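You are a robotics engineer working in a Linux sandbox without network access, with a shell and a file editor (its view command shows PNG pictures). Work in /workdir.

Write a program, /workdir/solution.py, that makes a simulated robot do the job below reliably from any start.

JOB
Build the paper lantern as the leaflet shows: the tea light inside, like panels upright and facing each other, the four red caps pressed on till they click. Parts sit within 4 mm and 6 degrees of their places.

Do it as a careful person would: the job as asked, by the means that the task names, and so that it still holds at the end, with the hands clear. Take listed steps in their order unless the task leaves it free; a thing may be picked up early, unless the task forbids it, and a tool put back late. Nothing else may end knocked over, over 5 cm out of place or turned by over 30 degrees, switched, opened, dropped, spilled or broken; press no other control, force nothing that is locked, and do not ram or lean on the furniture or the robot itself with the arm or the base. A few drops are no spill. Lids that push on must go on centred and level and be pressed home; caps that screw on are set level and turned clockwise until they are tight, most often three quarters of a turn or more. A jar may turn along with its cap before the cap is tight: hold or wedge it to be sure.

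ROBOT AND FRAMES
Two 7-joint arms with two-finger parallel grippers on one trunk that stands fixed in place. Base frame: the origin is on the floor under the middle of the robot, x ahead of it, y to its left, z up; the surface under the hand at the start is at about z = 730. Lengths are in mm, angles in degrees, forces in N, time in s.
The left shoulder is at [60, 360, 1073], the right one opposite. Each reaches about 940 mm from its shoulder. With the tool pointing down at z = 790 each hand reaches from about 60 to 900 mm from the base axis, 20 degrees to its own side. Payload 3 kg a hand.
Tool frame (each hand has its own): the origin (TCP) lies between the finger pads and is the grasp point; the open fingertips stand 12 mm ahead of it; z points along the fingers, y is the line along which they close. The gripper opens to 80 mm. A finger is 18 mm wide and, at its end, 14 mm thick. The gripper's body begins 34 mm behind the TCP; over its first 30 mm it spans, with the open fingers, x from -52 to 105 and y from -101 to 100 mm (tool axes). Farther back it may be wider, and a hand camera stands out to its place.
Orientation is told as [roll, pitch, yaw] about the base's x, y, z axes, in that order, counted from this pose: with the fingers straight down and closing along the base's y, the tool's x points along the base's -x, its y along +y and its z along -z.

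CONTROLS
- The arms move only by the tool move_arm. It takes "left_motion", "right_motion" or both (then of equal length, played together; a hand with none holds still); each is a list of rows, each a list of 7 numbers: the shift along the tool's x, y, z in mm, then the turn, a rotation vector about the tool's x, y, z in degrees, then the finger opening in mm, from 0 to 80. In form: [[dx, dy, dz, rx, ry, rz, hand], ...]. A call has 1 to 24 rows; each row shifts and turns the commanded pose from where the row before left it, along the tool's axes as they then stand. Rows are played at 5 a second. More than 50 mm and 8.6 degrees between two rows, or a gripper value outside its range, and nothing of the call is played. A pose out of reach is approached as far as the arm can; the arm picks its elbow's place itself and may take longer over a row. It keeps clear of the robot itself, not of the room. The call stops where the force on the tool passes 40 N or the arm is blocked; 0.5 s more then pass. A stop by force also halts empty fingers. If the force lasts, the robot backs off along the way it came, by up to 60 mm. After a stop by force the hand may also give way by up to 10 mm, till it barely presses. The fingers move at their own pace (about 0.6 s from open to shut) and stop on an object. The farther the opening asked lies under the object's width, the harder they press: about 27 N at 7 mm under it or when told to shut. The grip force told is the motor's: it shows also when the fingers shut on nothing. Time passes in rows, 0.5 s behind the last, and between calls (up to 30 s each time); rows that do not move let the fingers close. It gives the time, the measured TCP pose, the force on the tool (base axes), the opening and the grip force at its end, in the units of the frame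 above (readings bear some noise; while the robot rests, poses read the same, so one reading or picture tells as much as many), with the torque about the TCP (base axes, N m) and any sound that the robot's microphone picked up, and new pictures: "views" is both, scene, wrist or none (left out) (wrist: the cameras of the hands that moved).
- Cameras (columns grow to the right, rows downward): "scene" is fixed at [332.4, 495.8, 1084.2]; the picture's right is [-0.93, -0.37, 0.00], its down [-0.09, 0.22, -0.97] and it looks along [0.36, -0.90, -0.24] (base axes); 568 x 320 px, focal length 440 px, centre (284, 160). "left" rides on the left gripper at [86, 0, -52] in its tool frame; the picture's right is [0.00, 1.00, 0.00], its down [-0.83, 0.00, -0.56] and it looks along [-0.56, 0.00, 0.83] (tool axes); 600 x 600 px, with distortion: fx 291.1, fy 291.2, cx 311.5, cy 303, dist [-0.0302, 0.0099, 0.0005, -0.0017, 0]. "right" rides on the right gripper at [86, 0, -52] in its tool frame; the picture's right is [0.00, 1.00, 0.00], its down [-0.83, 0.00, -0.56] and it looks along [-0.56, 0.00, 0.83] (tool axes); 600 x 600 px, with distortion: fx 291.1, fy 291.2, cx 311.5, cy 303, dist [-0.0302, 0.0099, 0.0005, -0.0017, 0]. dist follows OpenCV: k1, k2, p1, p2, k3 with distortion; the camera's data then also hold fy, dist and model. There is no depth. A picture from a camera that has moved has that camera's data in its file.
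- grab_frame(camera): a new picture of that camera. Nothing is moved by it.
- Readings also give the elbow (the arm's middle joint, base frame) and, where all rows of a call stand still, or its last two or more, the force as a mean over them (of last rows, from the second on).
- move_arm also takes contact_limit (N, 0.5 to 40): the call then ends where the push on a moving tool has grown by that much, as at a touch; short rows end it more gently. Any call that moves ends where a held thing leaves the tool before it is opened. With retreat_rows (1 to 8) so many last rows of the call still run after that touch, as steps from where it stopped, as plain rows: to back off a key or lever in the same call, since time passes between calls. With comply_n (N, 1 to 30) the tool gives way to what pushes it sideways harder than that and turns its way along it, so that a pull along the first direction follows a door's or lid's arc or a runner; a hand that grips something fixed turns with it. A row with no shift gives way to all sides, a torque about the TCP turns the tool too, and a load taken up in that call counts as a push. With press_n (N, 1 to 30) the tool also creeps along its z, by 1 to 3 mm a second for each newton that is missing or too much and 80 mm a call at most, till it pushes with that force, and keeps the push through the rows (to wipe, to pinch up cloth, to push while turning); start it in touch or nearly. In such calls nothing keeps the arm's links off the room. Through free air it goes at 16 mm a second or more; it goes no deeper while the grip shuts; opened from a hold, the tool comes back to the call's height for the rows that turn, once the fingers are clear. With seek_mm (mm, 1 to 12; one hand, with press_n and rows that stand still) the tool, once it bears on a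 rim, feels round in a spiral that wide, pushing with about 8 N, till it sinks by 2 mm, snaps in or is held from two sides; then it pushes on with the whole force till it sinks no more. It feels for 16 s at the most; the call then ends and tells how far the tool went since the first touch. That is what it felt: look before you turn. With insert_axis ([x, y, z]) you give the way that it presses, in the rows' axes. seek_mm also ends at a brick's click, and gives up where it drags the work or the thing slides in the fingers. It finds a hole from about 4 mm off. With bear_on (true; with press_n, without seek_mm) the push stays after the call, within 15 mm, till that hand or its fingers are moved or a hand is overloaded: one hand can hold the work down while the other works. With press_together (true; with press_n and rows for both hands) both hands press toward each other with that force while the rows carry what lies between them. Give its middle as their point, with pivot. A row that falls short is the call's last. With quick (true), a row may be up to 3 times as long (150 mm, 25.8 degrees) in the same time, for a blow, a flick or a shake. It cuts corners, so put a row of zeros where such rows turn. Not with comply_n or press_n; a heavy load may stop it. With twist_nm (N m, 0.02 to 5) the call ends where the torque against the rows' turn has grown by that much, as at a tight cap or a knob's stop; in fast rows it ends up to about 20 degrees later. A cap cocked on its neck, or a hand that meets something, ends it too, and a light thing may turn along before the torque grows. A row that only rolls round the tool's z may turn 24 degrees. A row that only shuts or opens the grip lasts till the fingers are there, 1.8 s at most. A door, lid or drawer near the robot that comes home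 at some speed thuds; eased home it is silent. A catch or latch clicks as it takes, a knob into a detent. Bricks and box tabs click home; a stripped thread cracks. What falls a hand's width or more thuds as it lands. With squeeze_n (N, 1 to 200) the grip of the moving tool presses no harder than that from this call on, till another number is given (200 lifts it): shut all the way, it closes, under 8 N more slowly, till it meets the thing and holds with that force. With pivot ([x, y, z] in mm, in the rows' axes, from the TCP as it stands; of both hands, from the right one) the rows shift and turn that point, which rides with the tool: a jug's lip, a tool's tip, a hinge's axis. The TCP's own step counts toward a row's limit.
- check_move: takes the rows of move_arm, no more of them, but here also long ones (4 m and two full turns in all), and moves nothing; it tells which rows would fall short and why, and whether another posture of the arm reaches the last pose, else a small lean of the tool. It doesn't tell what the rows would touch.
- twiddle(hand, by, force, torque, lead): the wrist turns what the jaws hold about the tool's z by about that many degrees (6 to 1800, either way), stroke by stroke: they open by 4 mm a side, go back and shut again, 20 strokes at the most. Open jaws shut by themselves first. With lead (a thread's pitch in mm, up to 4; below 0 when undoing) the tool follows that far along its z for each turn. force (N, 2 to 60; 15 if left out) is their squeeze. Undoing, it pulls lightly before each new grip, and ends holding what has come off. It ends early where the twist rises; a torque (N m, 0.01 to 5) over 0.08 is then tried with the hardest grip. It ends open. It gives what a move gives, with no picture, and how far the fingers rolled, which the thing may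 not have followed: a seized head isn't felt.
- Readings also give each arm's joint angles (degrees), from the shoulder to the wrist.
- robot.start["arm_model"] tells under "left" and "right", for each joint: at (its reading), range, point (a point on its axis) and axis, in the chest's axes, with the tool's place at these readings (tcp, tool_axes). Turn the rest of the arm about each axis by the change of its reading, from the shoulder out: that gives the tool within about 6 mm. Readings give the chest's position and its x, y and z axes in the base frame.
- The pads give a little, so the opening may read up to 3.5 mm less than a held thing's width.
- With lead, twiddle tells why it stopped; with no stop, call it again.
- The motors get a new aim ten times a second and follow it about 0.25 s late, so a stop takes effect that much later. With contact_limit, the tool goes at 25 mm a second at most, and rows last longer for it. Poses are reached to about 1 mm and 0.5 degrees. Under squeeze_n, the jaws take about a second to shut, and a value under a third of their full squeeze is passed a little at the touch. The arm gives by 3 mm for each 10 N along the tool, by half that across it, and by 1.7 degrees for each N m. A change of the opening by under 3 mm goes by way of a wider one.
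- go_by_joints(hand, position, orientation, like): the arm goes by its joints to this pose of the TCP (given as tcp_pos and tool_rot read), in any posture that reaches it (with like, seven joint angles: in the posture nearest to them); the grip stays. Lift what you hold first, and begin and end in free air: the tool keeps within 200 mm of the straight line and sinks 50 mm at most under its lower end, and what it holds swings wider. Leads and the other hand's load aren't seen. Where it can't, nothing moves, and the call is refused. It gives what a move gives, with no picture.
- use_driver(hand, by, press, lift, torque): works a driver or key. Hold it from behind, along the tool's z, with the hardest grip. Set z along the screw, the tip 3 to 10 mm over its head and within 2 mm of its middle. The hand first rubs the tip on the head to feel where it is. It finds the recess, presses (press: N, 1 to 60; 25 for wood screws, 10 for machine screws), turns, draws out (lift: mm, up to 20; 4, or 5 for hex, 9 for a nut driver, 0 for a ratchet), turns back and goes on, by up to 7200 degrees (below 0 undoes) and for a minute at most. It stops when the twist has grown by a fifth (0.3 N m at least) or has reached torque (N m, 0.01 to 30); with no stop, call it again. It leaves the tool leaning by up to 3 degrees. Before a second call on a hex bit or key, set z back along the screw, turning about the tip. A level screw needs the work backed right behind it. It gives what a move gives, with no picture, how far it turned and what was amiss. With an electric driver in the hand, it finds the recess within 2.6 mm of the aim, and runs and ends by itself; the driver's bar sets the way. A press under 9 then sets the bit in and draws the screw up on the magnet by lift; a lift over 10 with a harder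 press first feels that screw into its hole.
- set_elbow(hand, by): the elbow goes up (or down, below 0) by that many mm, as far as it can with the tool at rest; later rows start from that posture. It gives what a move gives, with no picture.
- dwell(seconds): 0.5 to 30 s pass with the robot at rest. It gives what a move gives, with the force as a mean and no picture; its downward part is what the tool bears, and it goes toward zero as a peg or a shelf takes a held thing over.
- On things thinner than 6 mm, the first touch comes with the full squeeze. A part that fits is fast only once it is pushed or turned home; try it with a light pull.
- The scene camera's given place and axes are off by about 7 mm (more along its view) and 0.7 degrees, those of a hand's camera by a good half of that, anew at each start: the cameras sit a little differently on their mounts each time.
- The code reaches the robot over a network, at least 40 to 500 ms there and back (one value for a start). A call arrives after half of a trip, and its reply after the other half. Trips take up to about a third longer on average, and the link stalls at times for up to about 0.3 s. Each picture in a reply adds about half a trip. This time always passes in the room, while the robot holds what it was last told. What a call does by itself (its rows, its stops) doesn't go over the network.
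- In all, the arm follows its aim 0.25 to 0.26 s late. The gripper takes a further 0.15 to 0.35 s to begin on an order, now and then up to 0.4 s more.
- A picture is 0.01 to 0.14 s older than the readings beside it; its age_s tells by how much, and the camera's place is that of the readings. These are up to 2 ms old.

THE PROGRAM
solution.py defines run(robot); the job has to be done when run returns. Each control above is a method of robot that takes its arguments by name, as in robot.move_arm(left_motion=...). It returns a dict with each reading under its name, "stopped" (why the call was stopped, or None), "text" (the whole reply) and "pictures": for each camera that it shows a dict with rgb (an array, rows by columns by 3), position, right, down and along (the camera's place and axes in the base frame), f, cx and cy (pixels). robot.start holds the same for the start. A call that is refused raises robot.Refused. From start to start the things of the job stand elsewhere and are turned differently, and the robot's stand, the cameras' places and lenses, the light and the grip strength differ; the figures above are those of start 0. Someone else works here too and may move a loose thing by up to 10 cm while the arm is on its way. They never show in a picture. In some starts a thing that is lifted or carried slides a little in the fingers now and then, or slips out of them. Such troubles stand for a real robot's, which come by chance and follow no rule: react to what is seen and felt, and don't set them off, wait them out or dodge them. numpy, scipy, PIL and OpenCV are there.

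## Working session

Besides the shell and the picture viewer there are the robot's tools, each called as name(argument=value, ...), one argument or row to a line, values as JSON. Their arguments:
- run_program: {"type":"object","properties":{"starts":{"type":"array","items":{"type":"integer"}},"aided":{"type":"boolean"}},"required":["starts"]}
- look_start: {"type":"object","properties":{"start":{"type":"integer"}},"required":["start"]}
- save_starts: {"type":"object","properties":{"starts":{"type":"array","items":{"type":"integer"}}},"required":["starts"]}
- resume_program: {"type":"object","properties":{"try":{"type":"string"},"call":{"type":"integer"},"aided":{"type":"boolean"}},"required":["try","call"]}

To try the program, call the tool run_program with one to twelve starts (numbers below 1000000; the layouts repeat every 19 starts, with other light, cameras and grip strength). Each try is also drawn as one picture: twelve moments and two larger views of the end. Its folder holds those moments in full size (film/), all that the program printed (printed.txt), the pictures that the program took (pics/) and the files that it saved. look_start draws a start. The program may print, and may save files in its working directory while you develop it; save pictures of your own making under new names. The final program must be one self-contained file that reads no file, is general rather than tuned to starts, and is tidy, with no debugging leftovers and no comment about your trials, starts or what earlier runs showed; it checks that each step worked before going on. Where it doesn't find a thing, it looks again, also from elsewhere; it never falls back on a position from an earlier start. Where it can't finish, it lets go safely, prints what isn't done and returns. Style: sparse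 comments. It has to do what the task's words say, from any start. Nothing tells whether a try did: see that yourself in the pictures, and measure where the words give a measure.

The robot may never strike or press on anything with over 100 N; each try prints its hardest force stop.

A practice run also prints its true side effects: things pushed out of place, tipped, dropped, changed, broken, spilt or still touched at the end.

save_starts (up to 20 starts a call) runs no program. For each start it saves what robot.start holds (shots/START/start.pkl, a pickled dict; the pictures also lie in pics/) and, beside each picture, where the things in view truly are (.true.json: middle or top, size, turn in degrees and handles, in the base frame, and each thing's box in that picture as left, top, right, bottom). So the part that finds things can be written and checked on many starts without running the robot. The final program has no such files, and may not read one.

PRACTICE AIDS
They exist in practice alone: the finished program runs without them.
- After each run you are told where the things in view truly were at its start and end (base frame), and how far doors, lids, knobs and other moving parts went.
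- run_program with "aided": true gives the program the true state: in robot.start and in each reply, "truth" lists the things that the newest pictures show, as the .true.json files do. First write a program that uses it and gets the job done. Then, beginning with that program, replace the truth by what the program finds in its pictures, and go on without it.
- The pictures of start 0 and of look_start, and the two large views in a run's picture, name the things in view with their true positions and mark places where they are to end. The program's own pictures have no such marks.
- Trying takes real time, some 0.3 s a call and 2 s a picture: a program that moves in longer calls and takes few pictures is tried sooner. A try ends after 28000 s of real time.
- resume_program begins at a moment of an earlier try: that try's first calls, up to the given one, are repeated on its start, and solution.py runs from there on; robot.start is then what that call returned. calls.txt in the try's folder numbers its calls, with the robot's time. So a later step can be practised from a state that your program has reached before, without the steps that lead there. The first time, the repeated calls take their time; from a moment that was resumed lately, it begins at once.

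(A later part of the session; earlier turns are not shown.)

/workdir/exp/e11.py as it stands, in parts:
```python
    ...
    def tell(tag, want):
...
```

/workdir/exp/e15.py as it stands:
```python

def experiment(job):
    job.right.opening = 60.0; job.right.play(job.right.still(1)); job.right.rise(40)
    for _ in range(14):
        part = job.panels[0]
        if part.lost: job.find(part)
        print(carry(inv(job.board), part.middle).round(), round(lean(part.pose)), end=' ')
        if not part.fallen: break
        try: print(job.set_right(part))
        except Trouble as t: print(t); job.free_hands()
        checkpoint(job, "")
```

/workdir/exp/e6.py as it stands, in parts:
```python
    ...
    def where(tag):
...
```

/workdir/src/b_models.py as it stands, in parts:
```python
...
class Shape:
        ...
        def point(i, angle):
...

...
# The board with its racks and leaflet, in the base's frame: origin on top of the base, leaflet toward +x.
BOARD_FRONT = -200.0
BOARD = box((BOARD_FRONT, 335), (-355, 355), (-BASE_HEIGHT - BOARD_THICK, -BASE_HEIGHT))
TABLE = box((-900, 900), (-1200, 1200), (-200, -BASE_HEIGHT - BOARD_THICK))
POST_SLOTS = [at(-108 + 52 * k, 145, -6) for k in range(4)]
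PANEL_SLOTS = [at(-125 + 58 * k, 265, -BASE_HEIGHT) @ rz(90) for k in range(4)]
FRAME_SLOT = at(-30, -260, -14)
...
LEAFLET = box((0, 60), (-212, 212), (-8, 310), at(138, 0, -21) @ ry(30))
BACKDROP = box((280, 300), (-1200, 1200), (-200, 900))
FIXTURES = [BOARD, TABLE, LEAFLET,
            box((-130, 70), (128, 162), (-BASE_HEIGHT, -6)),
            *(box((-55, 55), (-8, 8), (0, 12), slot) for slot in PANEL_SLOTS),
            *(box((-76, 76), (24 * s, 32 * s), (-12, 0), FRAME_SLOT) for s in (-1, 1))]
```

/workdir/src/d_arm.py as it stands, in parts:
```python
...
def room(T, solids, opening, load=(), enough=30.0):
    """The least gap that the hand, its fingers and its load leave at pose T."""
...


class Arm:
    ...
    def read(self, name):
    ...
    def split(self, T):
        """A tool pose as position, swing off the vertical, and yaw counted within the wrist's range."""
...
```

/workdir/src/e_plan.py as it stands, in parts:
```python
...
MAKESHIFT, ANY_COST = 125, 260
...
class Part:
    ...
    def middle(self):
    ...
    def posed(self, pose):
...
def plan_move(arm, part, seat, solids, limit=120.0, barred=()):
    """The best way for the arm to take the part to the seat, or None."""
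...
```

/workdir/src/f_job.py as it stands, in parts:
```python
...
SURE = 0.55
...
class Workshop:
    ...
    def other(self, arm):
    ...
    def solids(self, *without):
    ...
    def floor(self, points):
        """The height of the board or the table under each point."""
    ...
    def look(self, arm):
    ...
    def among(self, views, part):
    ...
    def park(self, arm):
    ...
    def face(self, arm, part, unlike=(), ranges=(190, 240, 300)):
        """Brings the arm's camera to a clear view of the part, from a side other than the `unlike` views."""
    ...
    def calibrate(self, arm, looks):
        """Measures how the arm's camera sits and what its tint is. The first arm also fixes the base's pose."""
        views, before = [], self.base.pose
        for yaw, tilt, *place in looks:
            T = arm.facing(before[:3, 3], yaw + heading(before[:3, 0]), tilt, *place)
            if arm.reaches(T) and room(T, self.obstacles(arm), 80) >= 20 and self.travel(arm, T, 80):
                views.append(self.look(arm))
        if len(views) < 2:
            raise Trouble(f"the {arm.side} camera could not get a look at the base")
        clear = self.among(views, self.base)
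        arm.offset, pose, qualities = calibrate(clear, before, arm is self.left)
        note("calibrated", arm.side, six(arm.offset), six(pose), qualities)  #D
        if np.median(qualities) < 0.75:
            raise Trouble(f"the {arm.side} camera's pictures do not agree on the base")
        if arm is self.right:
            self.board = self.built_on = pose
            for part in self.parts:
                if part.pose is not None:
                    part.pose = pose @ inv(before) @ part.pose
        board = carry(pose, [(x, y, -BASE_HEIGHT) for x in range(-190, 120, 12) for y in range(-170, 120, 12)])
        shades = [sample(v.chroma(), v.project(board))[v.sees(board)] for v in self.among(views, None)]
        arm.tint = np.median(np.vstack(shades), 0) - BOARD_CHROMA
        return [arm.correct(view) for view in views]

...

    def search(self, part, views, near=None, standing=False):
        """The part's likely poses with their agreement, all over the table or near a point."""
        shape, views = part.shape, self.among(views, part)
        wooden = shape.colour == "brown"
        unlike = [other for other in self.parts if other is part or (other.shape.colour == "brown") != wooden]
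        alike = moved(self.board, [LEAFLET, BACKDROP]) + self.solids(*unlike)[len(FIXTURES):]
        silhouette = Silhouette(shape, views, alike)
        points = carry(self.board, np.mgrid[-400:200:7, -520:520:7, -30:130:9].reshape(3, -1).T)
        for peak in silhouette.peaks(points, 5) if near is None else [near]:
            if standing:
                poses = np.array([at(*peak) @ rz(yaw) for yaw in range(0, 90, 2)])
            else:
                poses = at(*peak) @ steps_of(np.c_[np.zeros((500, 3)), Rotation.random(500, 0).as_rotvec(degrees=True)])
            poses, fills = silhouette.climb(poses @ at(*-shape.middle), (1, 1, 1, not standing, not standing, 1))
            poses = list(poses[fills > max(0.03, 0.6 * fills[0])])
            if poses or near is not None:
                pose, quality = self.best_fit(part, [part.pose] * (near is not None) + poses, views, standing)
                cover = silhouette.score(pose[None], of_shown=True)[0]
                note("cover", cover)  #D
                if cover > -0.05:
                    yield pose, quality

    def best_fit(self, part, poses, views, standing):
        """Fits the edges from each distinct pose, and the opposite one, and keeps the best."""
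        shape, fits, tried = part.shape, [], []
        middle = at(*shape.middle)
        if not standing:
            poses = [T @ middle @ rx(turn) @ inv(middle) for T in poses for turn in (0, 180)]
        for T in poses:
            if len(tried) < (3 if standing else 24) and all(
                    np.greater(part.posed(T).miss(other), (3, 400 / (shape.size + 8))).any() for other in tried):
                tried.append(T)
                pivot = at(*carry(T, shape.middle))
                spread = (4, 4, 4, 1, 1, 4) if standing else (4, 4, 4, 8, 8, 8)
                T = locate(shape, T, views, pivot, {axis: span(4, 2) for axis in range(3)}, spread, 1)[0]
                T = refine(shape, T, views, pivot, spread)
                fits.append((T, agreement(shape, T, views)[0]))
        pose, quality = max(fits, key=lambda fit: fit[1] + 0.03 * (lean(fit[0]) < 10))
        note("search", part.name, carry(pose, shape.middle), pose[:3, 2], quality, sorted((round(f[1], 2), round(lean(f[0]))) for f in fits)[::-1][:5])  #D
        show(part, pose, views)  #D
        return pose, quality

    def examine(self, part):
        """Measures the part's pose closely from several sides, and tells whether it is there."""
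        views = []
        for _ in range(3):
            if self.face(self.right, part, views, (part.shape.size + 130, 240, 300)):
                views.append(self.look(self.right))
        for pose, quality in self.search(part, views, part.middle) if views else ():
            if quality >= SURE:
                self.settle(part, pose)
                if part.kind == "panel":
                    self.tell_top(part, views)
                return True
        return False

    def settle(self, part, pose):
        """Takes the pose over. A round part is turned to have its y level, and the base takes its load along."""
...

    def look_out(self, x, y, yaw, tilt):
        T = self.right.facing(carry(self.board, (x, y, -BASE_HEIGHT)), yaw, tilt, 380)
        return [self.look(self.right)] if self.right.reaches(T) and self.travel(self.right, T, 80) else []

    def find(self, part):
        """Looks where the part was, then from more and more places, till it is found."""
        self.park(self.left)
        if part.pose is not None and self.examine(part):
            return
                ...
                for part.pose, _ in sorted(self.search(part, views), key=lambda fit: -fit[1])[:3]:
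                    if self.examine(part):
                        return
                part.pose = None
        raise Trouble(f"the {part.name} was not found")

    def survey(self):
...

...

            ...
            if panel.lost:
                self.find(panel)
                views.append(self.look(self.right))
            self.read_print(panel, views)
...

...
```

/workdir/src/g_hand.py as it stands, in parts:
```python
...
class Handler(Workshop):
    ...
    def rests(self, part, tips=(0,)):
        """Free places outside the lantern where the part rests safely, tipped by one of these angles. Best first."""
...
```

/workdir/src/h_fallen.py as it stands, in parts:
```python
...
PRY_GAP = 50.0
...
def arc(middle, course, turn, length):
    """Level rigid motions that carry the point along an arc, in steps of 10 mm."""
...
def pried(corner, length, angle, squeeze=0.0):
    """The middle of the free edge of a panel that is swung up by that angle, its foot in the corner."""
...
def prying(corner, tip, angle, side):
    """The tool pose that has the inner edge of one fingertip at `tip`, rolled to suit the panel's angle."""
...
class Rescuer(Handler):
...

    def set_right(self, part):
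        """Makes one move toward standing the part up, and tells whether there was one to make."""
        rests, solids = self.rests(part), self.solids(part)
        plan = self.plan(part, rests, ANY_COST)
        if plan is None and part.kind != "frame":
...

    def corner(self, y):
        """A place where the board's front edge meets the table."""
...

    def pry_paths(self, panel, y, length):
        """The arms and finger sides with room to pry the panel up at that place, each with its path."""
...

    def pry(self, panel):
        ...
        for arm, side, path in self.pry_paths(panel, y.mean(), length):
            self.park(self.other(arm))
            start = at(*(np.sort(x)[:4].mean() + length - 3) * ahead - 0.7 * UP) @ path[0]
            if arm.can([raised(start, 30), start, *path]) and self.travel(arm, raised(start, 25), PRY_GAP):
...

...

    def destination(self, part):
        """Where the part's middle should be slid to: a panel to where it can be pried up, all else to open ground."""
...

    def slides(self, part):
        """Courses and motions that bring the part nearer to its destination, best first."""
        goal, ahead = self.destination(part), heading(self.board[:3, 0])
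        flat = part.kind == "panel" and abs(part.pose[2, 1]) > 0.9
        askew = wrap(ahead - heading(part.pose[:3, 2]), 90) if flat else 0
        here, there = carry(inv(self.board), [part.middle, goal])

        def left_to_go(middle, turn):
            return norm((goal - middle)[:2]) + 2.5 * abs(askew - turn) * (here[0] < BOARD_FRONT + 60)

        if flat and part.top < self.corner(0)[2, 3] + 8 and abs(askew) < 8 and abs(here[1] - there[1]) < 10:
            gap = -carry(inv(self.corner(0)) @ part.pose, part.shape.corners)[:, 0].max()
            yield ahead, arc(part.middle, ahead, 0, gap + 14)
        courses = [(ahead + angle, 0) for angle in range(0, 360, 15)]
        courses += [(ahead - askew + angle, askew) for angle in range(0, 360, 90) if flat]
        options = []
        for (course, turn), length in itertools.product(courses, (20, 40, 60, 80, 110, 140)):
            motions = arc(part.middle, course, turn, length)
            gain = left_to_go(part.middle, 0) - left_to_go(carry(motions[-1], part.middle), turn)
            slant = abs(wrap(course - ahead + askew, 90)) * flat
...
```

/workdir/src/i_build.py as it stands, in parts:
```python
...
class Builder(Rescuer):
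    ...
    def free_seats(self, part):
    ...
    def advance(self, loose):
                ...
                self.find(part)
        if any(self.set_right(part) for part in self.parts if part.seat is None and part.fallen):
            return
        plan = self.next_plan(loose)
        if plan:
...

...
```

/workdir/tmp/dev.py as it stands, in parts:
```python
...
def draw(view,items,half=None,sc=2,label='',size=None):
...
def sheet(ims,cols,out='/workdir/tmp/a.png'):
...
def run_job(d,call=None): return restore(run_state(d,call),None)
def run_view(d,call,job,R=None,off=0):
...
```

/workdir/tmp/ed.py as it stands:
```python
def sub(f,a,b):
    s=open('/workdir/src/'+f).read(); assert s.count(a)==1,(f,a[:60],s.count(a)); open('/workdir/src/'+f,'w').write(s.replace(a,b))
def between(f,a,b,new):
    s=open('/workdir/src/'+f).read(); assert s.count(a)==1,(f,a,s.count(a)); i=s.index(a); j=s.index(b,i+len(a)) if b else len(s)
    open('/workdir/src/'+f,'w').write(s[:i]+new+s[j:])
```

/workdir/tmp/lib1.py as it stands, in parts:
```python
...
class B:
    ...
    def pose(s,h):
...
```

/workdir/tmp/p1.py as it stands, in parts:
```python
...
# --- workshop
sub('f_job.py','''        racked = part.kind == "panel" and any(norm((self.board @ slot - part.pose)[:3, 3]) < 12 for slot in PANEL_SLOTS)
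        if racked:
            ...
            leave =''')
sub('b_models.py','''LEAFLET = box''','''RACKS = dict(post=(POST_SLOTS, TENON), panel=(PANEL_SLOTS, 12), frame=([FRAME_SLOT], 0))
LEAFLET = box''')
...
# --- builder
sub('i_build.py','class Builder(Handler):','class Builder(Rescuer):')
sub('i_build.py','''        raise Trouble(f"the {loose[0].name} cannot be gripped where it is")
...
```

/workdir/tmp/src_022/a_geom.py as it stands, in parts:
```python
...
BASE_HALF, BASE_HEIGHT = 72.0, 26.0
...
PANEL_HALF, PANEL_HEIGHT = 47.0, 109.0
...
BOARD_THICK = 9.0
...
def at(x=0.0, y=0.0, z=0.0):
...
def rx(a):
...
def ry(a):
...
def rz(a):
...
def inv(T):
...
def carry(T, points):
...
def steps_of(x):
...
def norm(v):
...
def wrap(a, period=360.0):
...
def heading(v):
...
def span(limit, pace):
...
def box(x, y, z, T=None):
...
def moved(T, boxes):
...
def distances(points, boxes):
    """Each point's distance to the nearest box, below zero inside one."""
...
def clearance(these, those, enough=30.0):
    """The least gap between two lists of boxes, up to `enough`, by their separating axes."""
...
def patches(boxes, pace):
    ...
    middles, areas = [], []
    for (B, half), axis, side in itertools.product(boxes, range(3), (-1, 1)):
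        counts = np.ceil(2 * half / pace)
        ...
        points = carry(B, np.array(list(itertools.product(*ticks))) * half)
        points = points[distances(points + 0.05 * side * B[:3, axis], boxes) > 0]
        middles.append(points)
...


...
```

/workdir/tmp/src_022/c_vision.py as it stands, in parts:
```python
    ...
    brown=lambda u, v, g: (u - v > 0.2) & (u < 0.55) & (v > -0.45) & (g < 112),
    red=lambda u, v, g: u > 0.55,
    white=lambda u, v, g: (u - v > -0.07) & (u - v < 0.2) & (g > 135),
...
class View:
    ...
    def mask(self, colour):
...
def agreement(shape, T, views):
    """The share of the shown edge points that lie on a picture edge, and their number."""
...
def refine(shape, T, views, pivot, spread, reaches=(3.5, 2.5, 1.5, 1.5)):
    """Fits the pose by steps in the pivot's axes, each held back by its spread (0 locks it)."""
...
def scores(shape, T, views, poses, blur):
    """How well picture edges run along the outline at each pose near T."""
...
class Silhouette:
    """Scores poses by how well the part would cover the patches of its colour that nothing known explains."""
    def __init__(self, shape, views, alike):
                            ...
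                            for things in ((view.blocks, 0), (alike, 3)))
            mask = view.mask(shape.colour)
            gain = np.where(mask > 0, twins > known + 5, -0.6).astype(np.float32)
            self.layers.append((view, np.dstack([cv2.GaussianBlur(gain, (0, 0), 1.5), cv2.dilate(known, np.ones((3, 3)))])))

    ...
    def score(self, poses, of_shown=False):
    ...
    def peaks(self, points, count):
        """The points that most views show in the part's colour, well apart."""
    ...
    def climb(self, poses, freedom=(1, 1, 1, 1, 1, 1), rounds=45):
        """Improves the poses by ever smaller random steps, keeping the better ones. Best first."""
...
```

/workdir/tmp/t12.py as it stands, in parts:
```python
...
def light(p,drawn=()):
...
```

```bash
cd /workdir; awk '/DROP/{f=1} f' runs/028_start31/log.txt | cut -c1-150 | head -24; cat tmp/mont.py; python3 - <<'E'
import cv2,numpy as np
ims=[cv2.imread(f'runs/028_start{s}/film.png')[600:1000] for s in (29,31,36)]
cv2.imwrite('tmp/a.png',np.vstack(ims))
E
```

```text
198 372s DROP tea light 11 13
199 377s TROUBLE the tea light slipped out of the fingers
208 389s search tea light (746.8 -232.5 790.9) (0.0 0.0 1.0) 0.28 [[0.28 2] [0.27 177]]
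208 389s cover -0.60
224 416s search tea light (807.0 -337.1 754.8) (0.6 -0.3 -0.8) 0.57 [[0.57 140] [0.57 138] [0.53 44] [0.52 41]]
224 416s cover 0.37
224 416s search tea light (429.6 85.0 866.0) (0.5 -0.7 0.5) 0.54 [[0.54 62] [0.49 117] [0.46 127] [0.45 53] [0.45 51]]
224 416s cover 0.97
224 416s search tea light (805.5 -337.0 757.7) (0.5 -0.7 -0.5) 0.61 [[0.61 130] [0.61 118] [0.59 140] [0.59 140] [0.59 139]]
224 416s cover 0.36
224 416s search tea light (935.4 -179.0 864.6) (0.5 0.6 -0.6) 0.29 [[0.29 127] [0.27 115] [0.26 106] [0.26 55] [0.24 63]]
224 416s cover 0.03
224 416s search tea light (335.5 -478.2 857.4) (-0.2 -0.9 -0.5) 0.32 [[0.32 117] [0.32 116] [0.28 152] [0.27 144] [0.27 57]]
224 416s cover 1.00
233 448s search tea light (805.2 -336.5 756.5) (0.4 0.3 -0.9) 0.57 [[0.57 150] [0.47 23] [0.44 63] [0.42 122]]
233 448s cover 0.65
236 464s SHOVE tea light right 180.01 14 14 (840.3 -336.5 752.6 0.0 -15.0 0.0) True
242 481s pushed 0.66 (-0.4 -0.7 0.3 0.2 -0.3 -0.1)
253 497s search tea light (663.3 -328.6 755.2) (-0.0 0.3 -1.0) 0.49 [[0.49 165] [0.49 160] [0.46 155] [0.45 162] [0.45 17]]
253 497s cover 0.66
269 525s search tea light (663.1 -328.1 756.7) (0.0 -0.6 -0.8) 0.59 [[0.59 144] [0.57 27] [0.56 26] [0.55 149]]
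269 525s cover 0.39
269 525s search tea light (924.4 -306.3 853.9) (-0.8 0.1 0.5) 0.37 [[0.37 59] [0.37 32] [0.35 147] [0.32 137] [0.32 127]]
269 525s cover 0.04
import sys,cv2,numpy as np,pickle
# usage: mont.py out cols scale rot files...
out,cols,sc,rot=sys.argv[1],int(sys.argv[2]),float(sys.argv[3]),int(sys.argv[4])
ims=[]
for f in sys.argv[5:]:
    crop=None
    if '@' in f: f,c=f.split('@'); crop=[int(v) for v in c.split(',')]
    if f.endswith('.pkl'):
        d=pickle.load(open(f,'rb')); im=list(d['pictures'].values())[0]['rgb'][:,:,::-1].copy()
    else: im=cv2.imread(f)
    if crop: im=im[crop[1]:crop[3],crop[0]:crop[2]]
    if rot: im=im[::-1,::-1]
    im=cv2.resize(np.ascontiguousarray(im),None,fx=sc,fy=sc,interpolation=cv2.INTER_CUBIC if sc>1 else cv2.INTER_AREA)
    cv2.putText(im,f.split('/')[-1],(3,14),0,0.45,(0,255,0),1)
    ims.append(im)
H=max(i.shape[0] for i in ims);W=max(i.shape[1] for i in ims)
ims=[np.pad(i,((0,H-i.shape[0]),(0,W-i.shape[1]),(0,0))) for i in ims]
while len(ims)%cols: ims.append(ims[0]*0)
cv2.imwrite(out,np.vstack([np.hstack(ims[i:i+cols]) for i in range(0,len(ims),cols)]))
```

View /workdir/tmp/a.png

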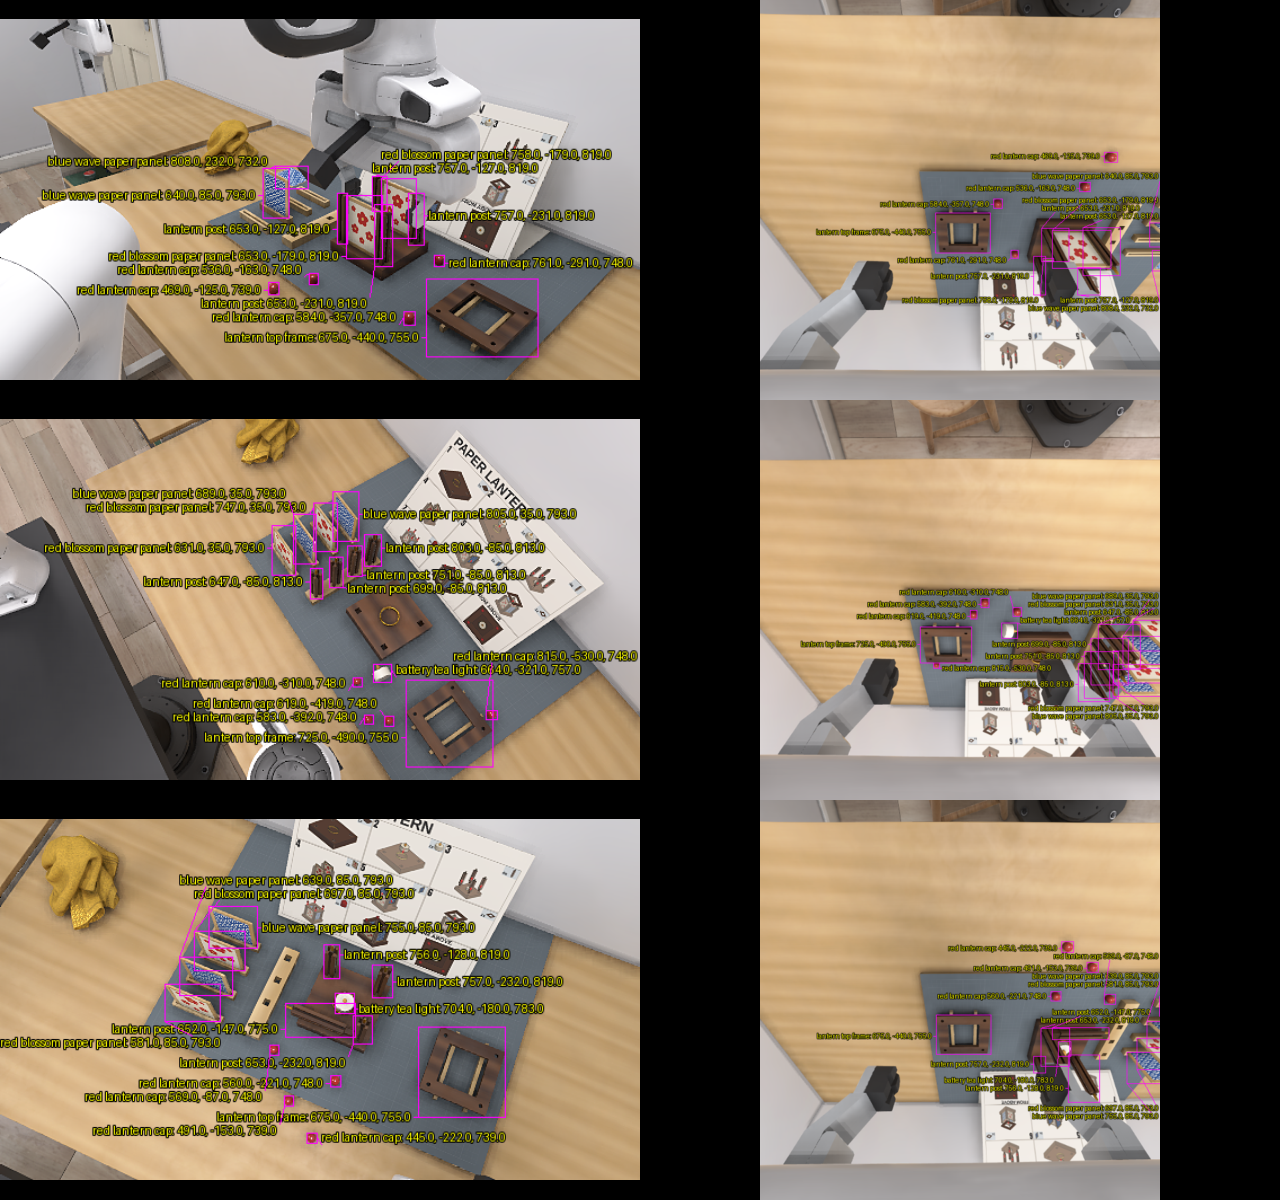

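```bash
cd /workdir; awk '/DROP post/{f=1} f' runs/028_start36/log.txt | grep -v "s cover" | cut -c1-150 | head -8; ls runs/028_start31/fit_02[35]* | tr '\n' ' '; python3 tmp/mont.py tmp/a.png 4 0.7 0 $(ls runs/028_start31/fit_0233* runs/028_start31/fit_0253*) $(ls runs/028_start29/fit_0457* runs/028_start29/fit_0491*); ls runs/028_start36/check* | tail -7 | tr '\n' ' '
```

```text
146 261s DROP post 16 17
147 265s TROUBLE the post slipped out of the fingers
156 276s search post (654.8 -235.5 851.0) (0.0 -0.0 1.0) 0.24 [[0.25 180] [0.24 1]]
172 301s search post (641.8 40.9 780.0) (0.1 -0.2 1.0) 0.53 [[0.55 127] [0.53 10] [0.52 9] [0.51 20] [0.51 8]]
172 301s search post (651.8 -37.5 777.7) (-1.0 0.1 -0.1) 0.57 [[0.57 95] [0.54 85] [0.51 76] [0.49 105] [0.49 100]]
172 301s search post (695.6 38.9 800.3) (-0.0 -0.0 1.0) 0.55 [[0.55 3] [0.54 4] [0.54 2] [0.52 1] [0.51 10]]
182 331s search post (658.0 -48.6 763.2) (-1.0 -0.0 -0.0) 0.40 [[0.40 93] [0.38 89] [0.38 84] [0.37 95] [0.37 90]]
192 350s search post (706.4 45.6 786.8) (0.0 0.1 1.0) 0.42 [[0.43 177] [0.43 173] [0.42 4] [0.41 180] [0.41 175]]
runs/028_start31/fit_0233_070.jpg runs/028_start31/fit_0233_071.jpg runs/028_start31/fit_0253_072.jpg runs/028_start31/fit_0253_073.jpg runs/028_start36/check_0245.pkl runs/028_start36/check_0307.pkl runs/028_start36/check_0331.pkl runs/028_start36/check_0341.pkl runs/028_start36/check_0351.pkl runs/028_start36/check_0361.pkl runs/028_start36/check_0370.pkl 
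```

View /workdir/tmp/a.png

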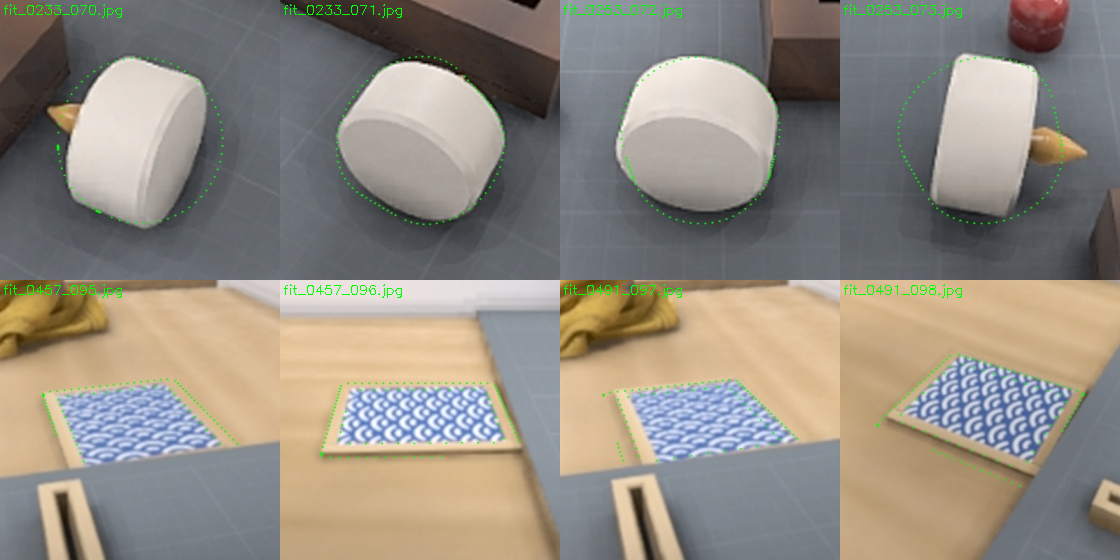

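```bash
cd /workdir; awk '/DROP post/{f=1} f' runs/028_start36/log.txt | grep -v "s cover" | cut -c1-110 | sed -n 9,40p; cat > tmp/t18.py <<'E'
exec(open('/workdir/tmp/dev.py').read())
def grabs(R,a,b): return [i for i in range(a,b) if R[i][0]=='grab_frame']
d='/workdir/runs/028_start31'; R=load_replies(d); job=run_job(d,250); part=job.light
views=[run_view(d,c,job,R) for c in grabs(R,243,254)]
vs=job.among(views,part); print(len(vs), job.right.tint)
sil=Silhouette(part.shape,vs,[])
near=np.array([663,-328,756.])
poses = at(*near) @ steps_of(np.c_[np.zeros((500, 3)), Rotation.random(500, 0).as_rotvec(degrees=True)])
P,f=sil.climb(poses@at(*-part.shape.middle))
for i in (0,10,20,39): print(f[i].round(3),carry(P[i],part.shape.middle),P[i][:3,2],agreement(part.shape,refine(part.shape,P[i],vs,at(*near),(4,4,4,8,8,8)),vs))
ims=[draw(v,[(part.shape,P[0])],size=250) for v in vs]
for v in vs:
    w=copy.copy(v); w.rgb=np.dstack([v.mask('white')*255]*3); ims.append(draw(w,[(part.shape,P[0])],size=250))
sheet(ims,3)
E
python3 tmp/t18.py
```

```text
202 373s search post (639.6 67.1 741.2) (0.1 0.9 0.5) 0.64 [[0.64 63] [0.60 119] [0.58 118] [0.56 59] [0.48 17
203 373s PICK cap right 8.50 (796.2 -66.9 754.3 1.1 -5.9 8.2) 30.40 (560.2 -219.9 753.9 1.3 -4.8 15.2)
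207 408s refit cap (0.2 -0.5 0.1 0.0 0.0 -0.0) 0.92
209 410s refit cap (-0.4 -0.1 0.0 -0.0 -0.1 -0.0) 0.86
214 417s gripped 17.20 [0.30 0.40 0.10]
218 424s base seen 0.19 6
218 424s hold cap (-0.0 0.2 -0.1 0.0 0.5 0.0) 0.76 0.76 17.20
219 426s aligned (-0.1 -0.3 2.8 -0.4 -0.3 0.3) [-0.50 -0.20 -1.30]
220 428s sunk (-0.0 -0.6 0.3 -0.3 -0.3 0.3) [-0.60 0.30 5.80]
223 432s refit cap (0.5 -0.9 0.2 0.1 -0.2 -0.0) 0.95
223 432s LEFT cap (0.3 -1.0 0.2 -0.0 -0.2 -0.0) True
224 432s PICK post right 1.14 (700.4 -34.2 855.3 -0.0 -0.1 0.2) 33 (757.2 -231.2 860.9 0.0 -0.0 0.2)
227 460s refit post (0.3 -0.3 0.0 -0.1 0.2 -0.2) 0.88
229 462s refit post (-0.1 0.2 -0.1 0.1 0.0 -0.0) 0.84
234 470s gripped 19.70 [-0.40 0.10 0.10]
238 475s base seen 0.73 134
238 475s hold post (-1.0 -0.4 0.1 -0.1 0.3 -0.1) 0.83 0.83 19.70
240 478s aligned (-0.2 -0.1 23.3 0.1 -0.2 0.5) [-0.90 -0.40 -0.20]
241 481s sunk (-0.7 0.1 3.0 0.0 -0.0 0.5) [-1.10 -0.40 0.00]
242 484s sunk (-0.3 -0.0 0.0 0.0 -0.0 0.5) [-1.20 -0.50 3.60]
245 488s refit post (0.5 -0.1 -0.4 -0.0 0.3 0.4) 0.88
245 488s LEFT post (0.2 -0.1 -0.4 -0.0 0.3 0.4) True
246 488s PICK post right 1.24 (648.5 -34.4 855.1 0.1 -0.0 0.4) 33 (653.2 -231.6 860.9 0.0 -0.0 0.2)
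249 513s refit post (0.4 -0.4 0.0 -0.1 0.2 -0.2) 0.85
251 515s refit post (0.1 -0.1 -0.0 -0.2 0.0 -0.3) 0.83
257 524s gripped 19.50 [-1.00 -0.50 0.30]
261 529s base seen 0.76 84
261 529s hold post (0.1 -0.0 -0.3 -0.4 0.2 -0.0) 0.82 0.82 19.50
268 536s aligned (-0.0 -0.3 23.1 -0.2 0.1 0.2) [0.50 0.20 -0.90]
269 539s sunk (-0.2 0.1 11.9 -0.2 0.2 0.2) [-0.90 0.00 4.70]
270 542s sunk (-0.2 0.1 11.9 -0.2 0.2 0.2) [-0.30 -0.10 4.60]
277 555s base seen 0.76 158
3 [ 0.04 -0.02]
0.84 [ 663.24 -326.97  757.31] [ 0.11 -0.15  0.98] (np.float64(0.4090338985171102), 302)
0.837 [ 662.42 -326.77  756.74] [-0.11 -0.33  0.94] (np.float64(0.39263575604572337), 300)
0.836 [ 663. -326.  756.] [ 0.08  0.36 -0.93] (np.float64(0.36134266915324786), 246)
0.831 [ 662.71 -325.04  754.03] [-0.08  0.26 -0.96] (np.float64(0.4072035566538166), 246)
```

View /workdir/tmp/a.png

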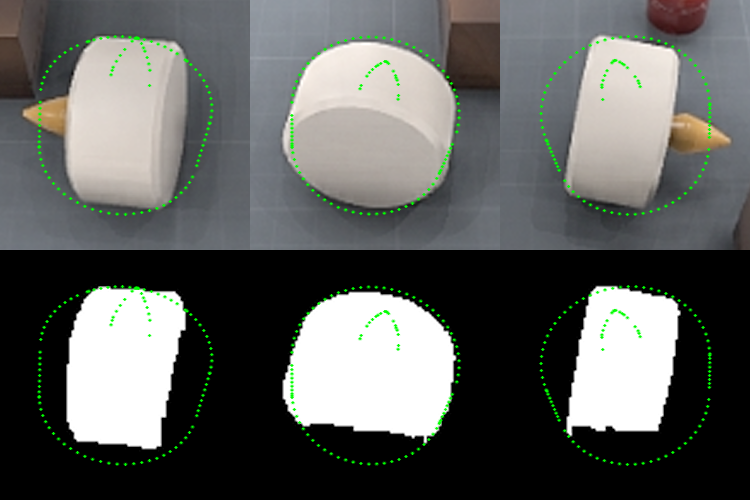

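```bash
cd /workdir; python3 - <<'E'
import sys; sys.path.insert(0,'tmp')
from ed import *
sub('a_geom.py',"for (B, half), axis, side in itertools.product(boxes, range(3), (-1, 1)):","for (i, (B, half)), axis, side in itertools.product(enumerate(boxes), range(3), (-1, 1)):")
sub('a_geom.py',"points = points[distances(points + 0.05 * side * B[:3, axis], boxes) > 0]","outside = distances(points + 0.05 * side * B[:3, axis], boxes) > 0\n        points = points[outside & (distances(points, boxes[:i]) > 0.01)]")
E
python3 tmp/t18.py; cat > tmp/t19.py <<'E'
exec(open('/workdir/tmp/dev.py').read())
def grabs(R,a,b): return [i for i in range(a,b) if R[i][0]=='grab_frame']
def note(*a): print('  ',*a)
d='/workdir/runs/028_start36'; R=load_replies(d); job=run_job(d,140); 
part=max(job.posts,key=lambda p:p.pose[0,3]); part.pose=None; job.light.seat
views=[run_view(d,c,job,R) for c in grabs(R,157,173)]
vs=job.among(views,part); print(len(vs))
T=at(652,-147,775.4)@rx(90)@at(0,0,-53.5)
ims=[draw(v,[(part.shape,T)],half=130,size=300) for v in vs]
alike = moved(job.board, [LEAFLET, BACKDROP]) + job.solids(part,job.light,*job.caps,*job.panels)[len(FIXTURES):]
sil=Silhouette(part.shape,vs,alike)
for v,l in sil.layers:
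    w=copy.copy(v); w.rgb=np.dstack([(l[...,0]+.6)*159]*3); ims.append(draw(w,[(part.shape,T)],half=130,size=300))
sheet(ims,len(vs))
points = carry(job.board, np.mgrid[-400:200:7, -520:520:7, -30:130:9].reshape(3, -1).T)
print([p.round() for p in sil.peaks(points,8)], sil.score(T[None]))
E
python3 tmp/t19.py
```

```text
3 [ 0.04 -0.02]
0.686 [ 663.09 -327.51  757.67] [-0.22 -0.97 -0.05] (np.float64(0.5224640186646305), 300)
0.679 [ 663.19 -327.72  757.47] [-0.14 -0.99  0.  ] (np.float64(0.7099499524666826), 301)
0.677 [ 662.78 -326.6   757.84] [0.12 0.99 0.06] (np.float64(0.65533288483882), 288)
0.662 [ 662.93 -326.89  756.27] [-0.19 -0.98 -0.05] (np.float64(0.5222642379011552), 296)
5
[array([617.,  37., 802.]), array([ 501., -160.,  740.]), array([671., -67., 784.]), array([710.,  38., 798.]), array([ 578., -133.,  888.]), array([680., -50., 868.]), array([682., 310., 788.]), array([620., 122., 764.])] [-0.08]
```

View /workdir/tmp/a.png

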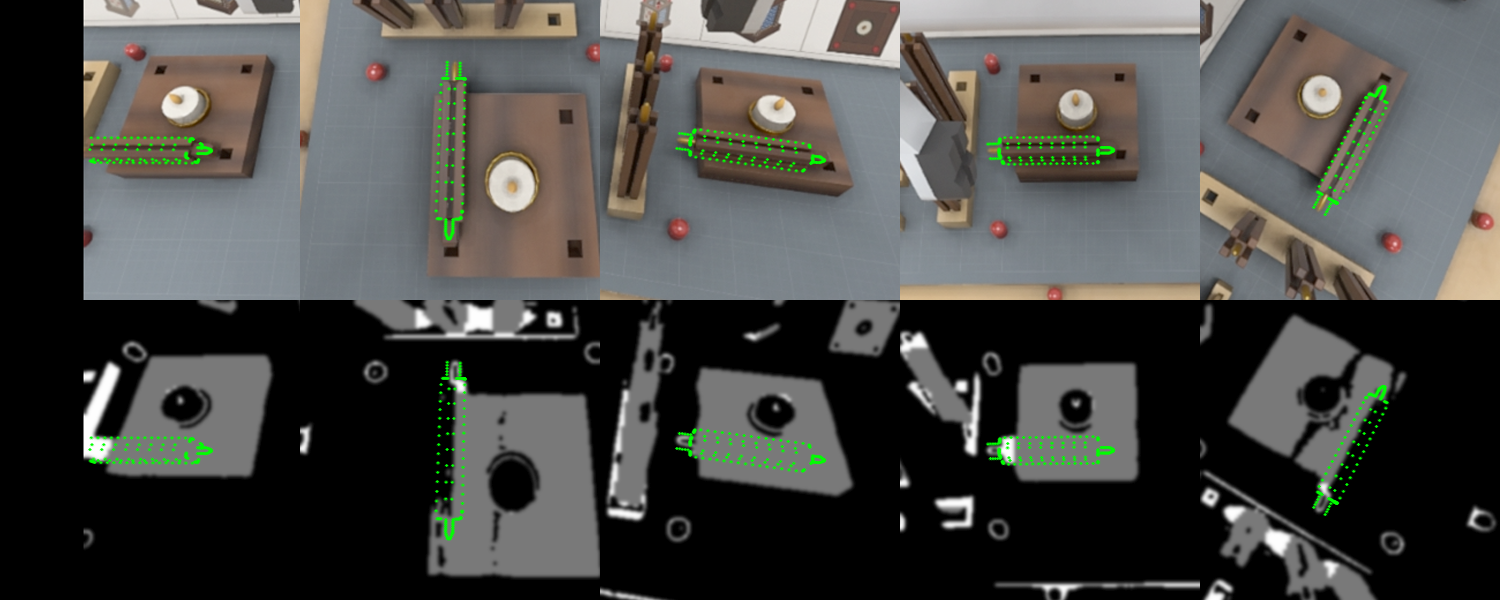

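```bash
cd /workdir; python3 - <<'E'
import sys; sys.path.insert(0,'tmp')
from ed import *
# vision
sub('c_vision.py',"    red=lambda","    sheen=lambda u, v, g: (u - v > 0.05) & (u < 0.55) & (v > -0.45) & (g < 135),\n    red=lambda")
sub('c_vision.py','''            mask = view.mask(shape.colour)
            gain = np.where(mask > 0, twins > known + 5, -0.6).astype(np.float32)
''','''            doubt = view.mask("sheen") if shape.colour == "brown" else 0
            gain = np.where(view.mask(shape.colour) > 0, twins > known + 5, 0.6 * (doubt - 1)).astype(np.float32)
''')
sub('b_models.py','''FIXTURES = [BOARD, TABLE, LEAFLET,
            box((-130, 70), (128, 162), (-BASE_HEIGHT, -6)),
            *(box((-55, 55), (-8, 8), (0, 12), slot) for slot in PANEL_SLOTS),
            *(box((-76, 76), (24 * s, 32 * s), (-12, 0), FRAME_SLOT) for s in (-1, 1))]
''','''STANDS = [box((-130, 70), (128, 162), (-BASE_HEIGHT, -6)),
          *(box((-55, 55), (-8, 8), (0, 12), slot) for slot in PANEL_SLOTS),
          *(box((-76, 76), (24 * s, 32 * s), (-12, 0), FRAME_SLOT) for s in (-1, 1))]
FIXTURES = [BOARD, TABLE, LEAFLET, *STANDS]
''')
between('f_job.py',"    def search(self, part","    def best_fit(",'''    def search(self, part, views, near=None, standing=False):
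        """The part's likely poses with their agreement, all over the table or near a point."""
        shape, views = part.shape, self.among(views, part)
        wooden = shape.colour == "brown"
        unlike = [other for other in self.parts if other is part or (other.shape.colour == "brown") != wooden]
        alike = moved(self.board, [LEAFLET, BACKDROP] + STANDS * wooden) + self.solids(*unlike)[len(FIXTURES):]
        silhouette = Silhouette(shape, views, alike)

        def guesses(point):
            if standing:
                poses = np.array([at(*point) @ rz(yaw) for yaw in range(0, 90, 2)])
            else:
                poses = at(*point) @ steps_of(np.c_[np.zeros((500, 3)), Rotation.random(500, 0).as_rotvec(degrees=True)])
            poses, fills = silhouette.climb(poses @ at(*-shape.middle), (1, 1, 1, not standing, not standing, 1))
            return list(poses[fills > max(0.03, 0.6 * fills[0])])

        if near is None:
            points = carry(self.board, np.mgrid[-400:200:7, -520:520:7, -30:130:9].reshape(3, -1).T)
            groups = map(guesses, silhouette.peaks(points, 5))
            if part.kind == "post" and not standing:
                groups = [self.across_base(shape, views), *groups]
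        else:
            groups = [[part.pose, *guesses(near)]]
        for poses in filter(None, groups):
            pose, quality = self.best_fit(part, poses, views, standing)
            cover = silhouette.score(pose[None], of_shown=True)[0]
            note("cover", cover)  #D
            if cover > -0.05 and self.may_rest(part, pose):
                yield pose, quality

    def may_rest(self, part, pose):
        """Whether the part would neither float nor be sunk into the floor at that pose."""
        points = carry(pose, part.shape.corners)
        return ((points[:, 2] - self.floor(points)).min() > -7 - BOARD_THICK * (part.kind == "panel")
                and clearance(part.posed(pose).solids(), self.solids(part)) < 7)

    def across_base(self, shape, views):
        """Where a post might lie on the base. Their colour is the same, so only edges can tell."""
        shifts = np.array([at(along, across) for along in span(72, 8) for across in span(66, 2)])
        found = []
        for yaw in range(0, 180, 3):
            axes = self.base.pose @ at(0, 0, 10) @ rz(yaw)
            lying = ry(90) @ at(*-shape.middle)
            poses = axes @ shifts @ lying
            score = scores(shape, axes @ at(0, 40) @ lying, views, poses, 1.5)
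            found.append((score.max(), poses[score.argmax()]))
        return [pose for _, pose in sorted(found, key=lambda f: -f[0])[:8]]

''')
between('f_job.py',"    def examine(self, part):","        for pose, quality in self.search(part, views, part.middle)",'''    def examine(self, part):
        """Measures the part's pose closely from several sides, and tells whether it is there."""
        arm, views = self.left if part.middle[1] > 130 else self.right, []
        self.park(self.other(arm))
        for _ in range(3):
            if self.face(arm, part, views, (part.shape.size + 130, 240, 300)):
                views.append(self.look(arm))
''')
sub('f_job.py','''    def look_out(self, x, y, yaw, tilt):
''','''    def look_out(self, x, y, yaw, tilt):
        self.park(self.left)
''')
sub('f_job.py','''        self.park(self.left)
        if part.pose is not None and self.examine(part):''','''        if part.pose is not None and self.examine(part):''')
sub('f_job.py',"                self.find(panel)\n                views.append(self.look(self.right))","                self.find(panel)\n                views += [self.look(self.right), self.look(self.left)]")
# prying at two edges
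between('h_fallen.py',"    def corner(self, y):","            self.park(self.other(arm))\n            start",'''    def pry_paths(self, panel, corner, length):
        """The arms and finger sides with room to pry the panel up in that corner, each with its path."""
        solids = self.solids(panel)[2:]
        swept = [box((-150, 0), (-60, 60), (0, 4), corner), box((0, 20), (-60, 60), (12, 110), corner)]
        for arm, side in itertools.product((self.right, self.left), (-1, 1)):
            path = [prying(corner, pried(corner, length, angle), angle, side) for angle in (0, 30, 60, 94)]
            if (clearance(swept, solids) > 3 and all(map(arm.reaches, path))
                    and all(room(T, solids, PRY_GAP) > 6 for T in path)):
                yield arm, side, path

    def pry(self, panel):
        """Stands up a panel that lies against the board's edge, and racks it."""
        corner = self.corner_for(panel)
        x, y, z = carry(inv(corner) @ panel.pose, panel.shape.corners).T
        if np.abs(np.sort(x)[4:]).max() > 4.5 or z.max() > 8:
            return False
        length = min((PANEL_HEIGHT, 2 * PANEL_HALF), key=lambda size: abs(size - np.ptp(x)))
        corner, ahead = corner @ at(0, y.mean()), corner[:3, 0]
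        for arm, side, path in self.pry_paths(panel, corner, length):
''')
sub('h_fallen.py',"    def pry_paths(self",'''    def corner_for(self, panel):
        """The nearest place where the board's edge meets the table with room to pry. Its x points at the board."""
        options = []
        for edge, first, last in BOARD_EDGES:
            edge = self.board @ edge
            x, y, z = carry(inv(edge), panel.middle)
            for lane in (np.clip(y, first, last), *range(first, last, 20)):
                options.append((math.hypot(x + 60, y - lane) + 500 * (x > 0 and z < BOARD_THICK), edge @ at(0, lane)))
        places = [corner for _, corner in sorted(options, key=lambda option: option[0])]
        return next((corner for corner in places if all(
            any(self.pry_paths(panel, corner @ at(0, off), PANEL_HEIGHT)) for off in (-12, 12))), places[0])

    def pry_paths(self''')
between('h_fallen.py',"    def destination(self, part):","        courses = [(ahead + angle, 0)",'''    def slides(self, part):
        """Courses and motions that bring a panel nearer to where it can be pried up, all else to open ground."""
        if part.kind == "panel":
            target = self.corner_for(part) @ at(-PANEL_HEIGHT / 2 - 12)
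        elif part.kind == "frame":
            target = self.board @ at(-160, -130)
        else:
            target = at(*self.rests(part, (90,))[0].pose[:3, 3])
        ahead, here = heading(target[:3, 0]), carry(inv(target), part.middle)
        flat = part.kind == "panel" and abs(part.pose[2, 1]) > 0.9
        askew = wrap(ahead - heading(part.pose[:3, 2]), 90) if flat else 0

        def left_to_go(middle, turn):
            return norm((target[:3, 3] - middle)[:2]) + 2.5 * abs(askew - turn) * (here[0] < 125)

        if flat and part.top < target[2, 3] + 8 and abs(askew) < 8 and abs(here[1]) < 10 and here[0] < 30:
            gap = PANEL_HEIGHT / 2 + 12 - carry(inv(target) @ part.pose, part.shape.corners)[:, 0].max()
            yield ahead, arc(part.middle, ahead, 0, gap + 14)
''')
sub('b_models.py',"BOARD_FRONT = -200.0\nBOARD = box((BOARD_FRONT, 335), (-355, 355), (-BASE_HEIGHT - BOARD_THICK, -BASE_HEIGHT))\nTABLE = box((-900, 900), (-1200, 1200), (-200, -BASE_HEIGHT - BOARD_THICK))",
"TABLE_TOP = -BASE_HEIGHT - BOARD_THICK\nBOARD = box((-200, 335), (-355, 355), (TABLE_TOP, -BASE_HEIGHT))\nBOARD_EDGES = ((at(-200, 0, TABLE_TOP), -280, 281), (at(0, 355, TABLE_TOP) @ rz(-90), -140, 121))\nTABLE = box((-900, 900), (-1200, 1200), (-200, TABLE_TOP))")
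E
grep -n "BOARD_FRONT\|self.corner(" src/*.py; cat > tmp/t19.py <<'E'
exec(open('/workdir/tmp/dev.py').read())
def grabs(R,a,b): return [i for i in range(a,b) if R[i][0]=='grab_frame']
def note(*a): print('  ',*[np.round(x,2) if not isinstance(x,(str,list)) else x if isinstance(x,str) else '' for x in a])
for d,ck,a,b,pickp in (('028_start36',140,157,173,lambda j:max(j.posts,key=lambda p:p.pose[0,3])),):
  d='/workdir/runs/'+d; R=load_replies(d); job=run_job(d,ck)
  part=pickp(job); part.pose=None
  views=[run_view(d,c,job,R) for c in grabs(R,a,b)]
  t=time.time(); fits=list(job.search(part,views)); print(time.time()-t,[round(q,2) for _,q in fits])
  part.pose=job.settle(part,max(fits,key=lambda f:f[1])[0]) or part.pose
  t=time.time(); sol=job.solids(part)
  for tips in ((0,),(90,-90)):
    print([(p and (round(p.cost),p.arm.split(p.take.tool).round())) for s in job.rests(part,tips) for p in [plan_move(job.right,part,s,sol,ANY_COST)]],time.time()-t)
E
python3 tmp/t19.py
```

```text
   search post [ 652.77 -150.03  775.5 ] [ 0.  1. -0.] 0.73 
   cover 0.05
   search post [ 656.07 -129.11  727.92] [ 0.1  -0.45 -0.89] 0.62 
   cover 0.18
   search post [585.5   51.24 775.51] [0.08 0.04 1.  ] 0.46 
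   cover 0.02
   search post [696.46  43.71 810.51] [-0.06 -0.1   0.99] 0.57 
   cover 0.08
15.473589897155762 [np.float64(0.73), np.float64(0.57)]
[None] 0.08418965339660645
[(133, array([ 653., -115.,  780.,   -0.,    4.,   90.])), (133, array([ 653., -115.,  780.,   -0.,    4.,   90.])), (133, array([ 653., -115.,  780.,   -0.,    4.,   90.])), (133, array([ 653., -115.,  780.,   -0.,    4.,   90.]))] 0.36962103843688965
```

```bash
cd /workdir; python3 - <<'E'
import sys; sys.path.insert(0,'tmp')
from ed import *
sub('f_job.py',"def examine(self, part):","def examine(self, part, needed=SURE):")
sub('f_job.py',"if views else ():\n            if quality >= SURE:","if views else ():\n            if quality >= needed:")
sub('f_job.py',"                    if self.examine(part):\n                        return\n                part.pose = None","                    if self.examine(part, SURE + 0.12 * (count == 5)):\n                        return\n                part.pose = None")
sub('h_fallen.py',"def set_right(self, part):","def set_right(self, part, seats):")
sub('h_fallen.py',"rests, solids = self.rests(part), self.solids(part)\n        plan","rests, solids = self.rests(part) + seats, self.solids(part)\n        plan")
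sub('i_build.py','''        if any(self.set_right(part) for part in self.parts if part.seat is None and part.fallen):
            return
''','''        for part in self.parts:
            holes = self.free_seats(part) if part in loose and part.kind == "post" else []
            if part.seat is None and part.fallen and self.set_right(part, holes):
                return
''')
E
sed -i 's/job.set_right(part)/job.set_right(part, [])/' exp/e15.py
python3 build.py dev exp/drops.py
```

```text
2159 lines
```

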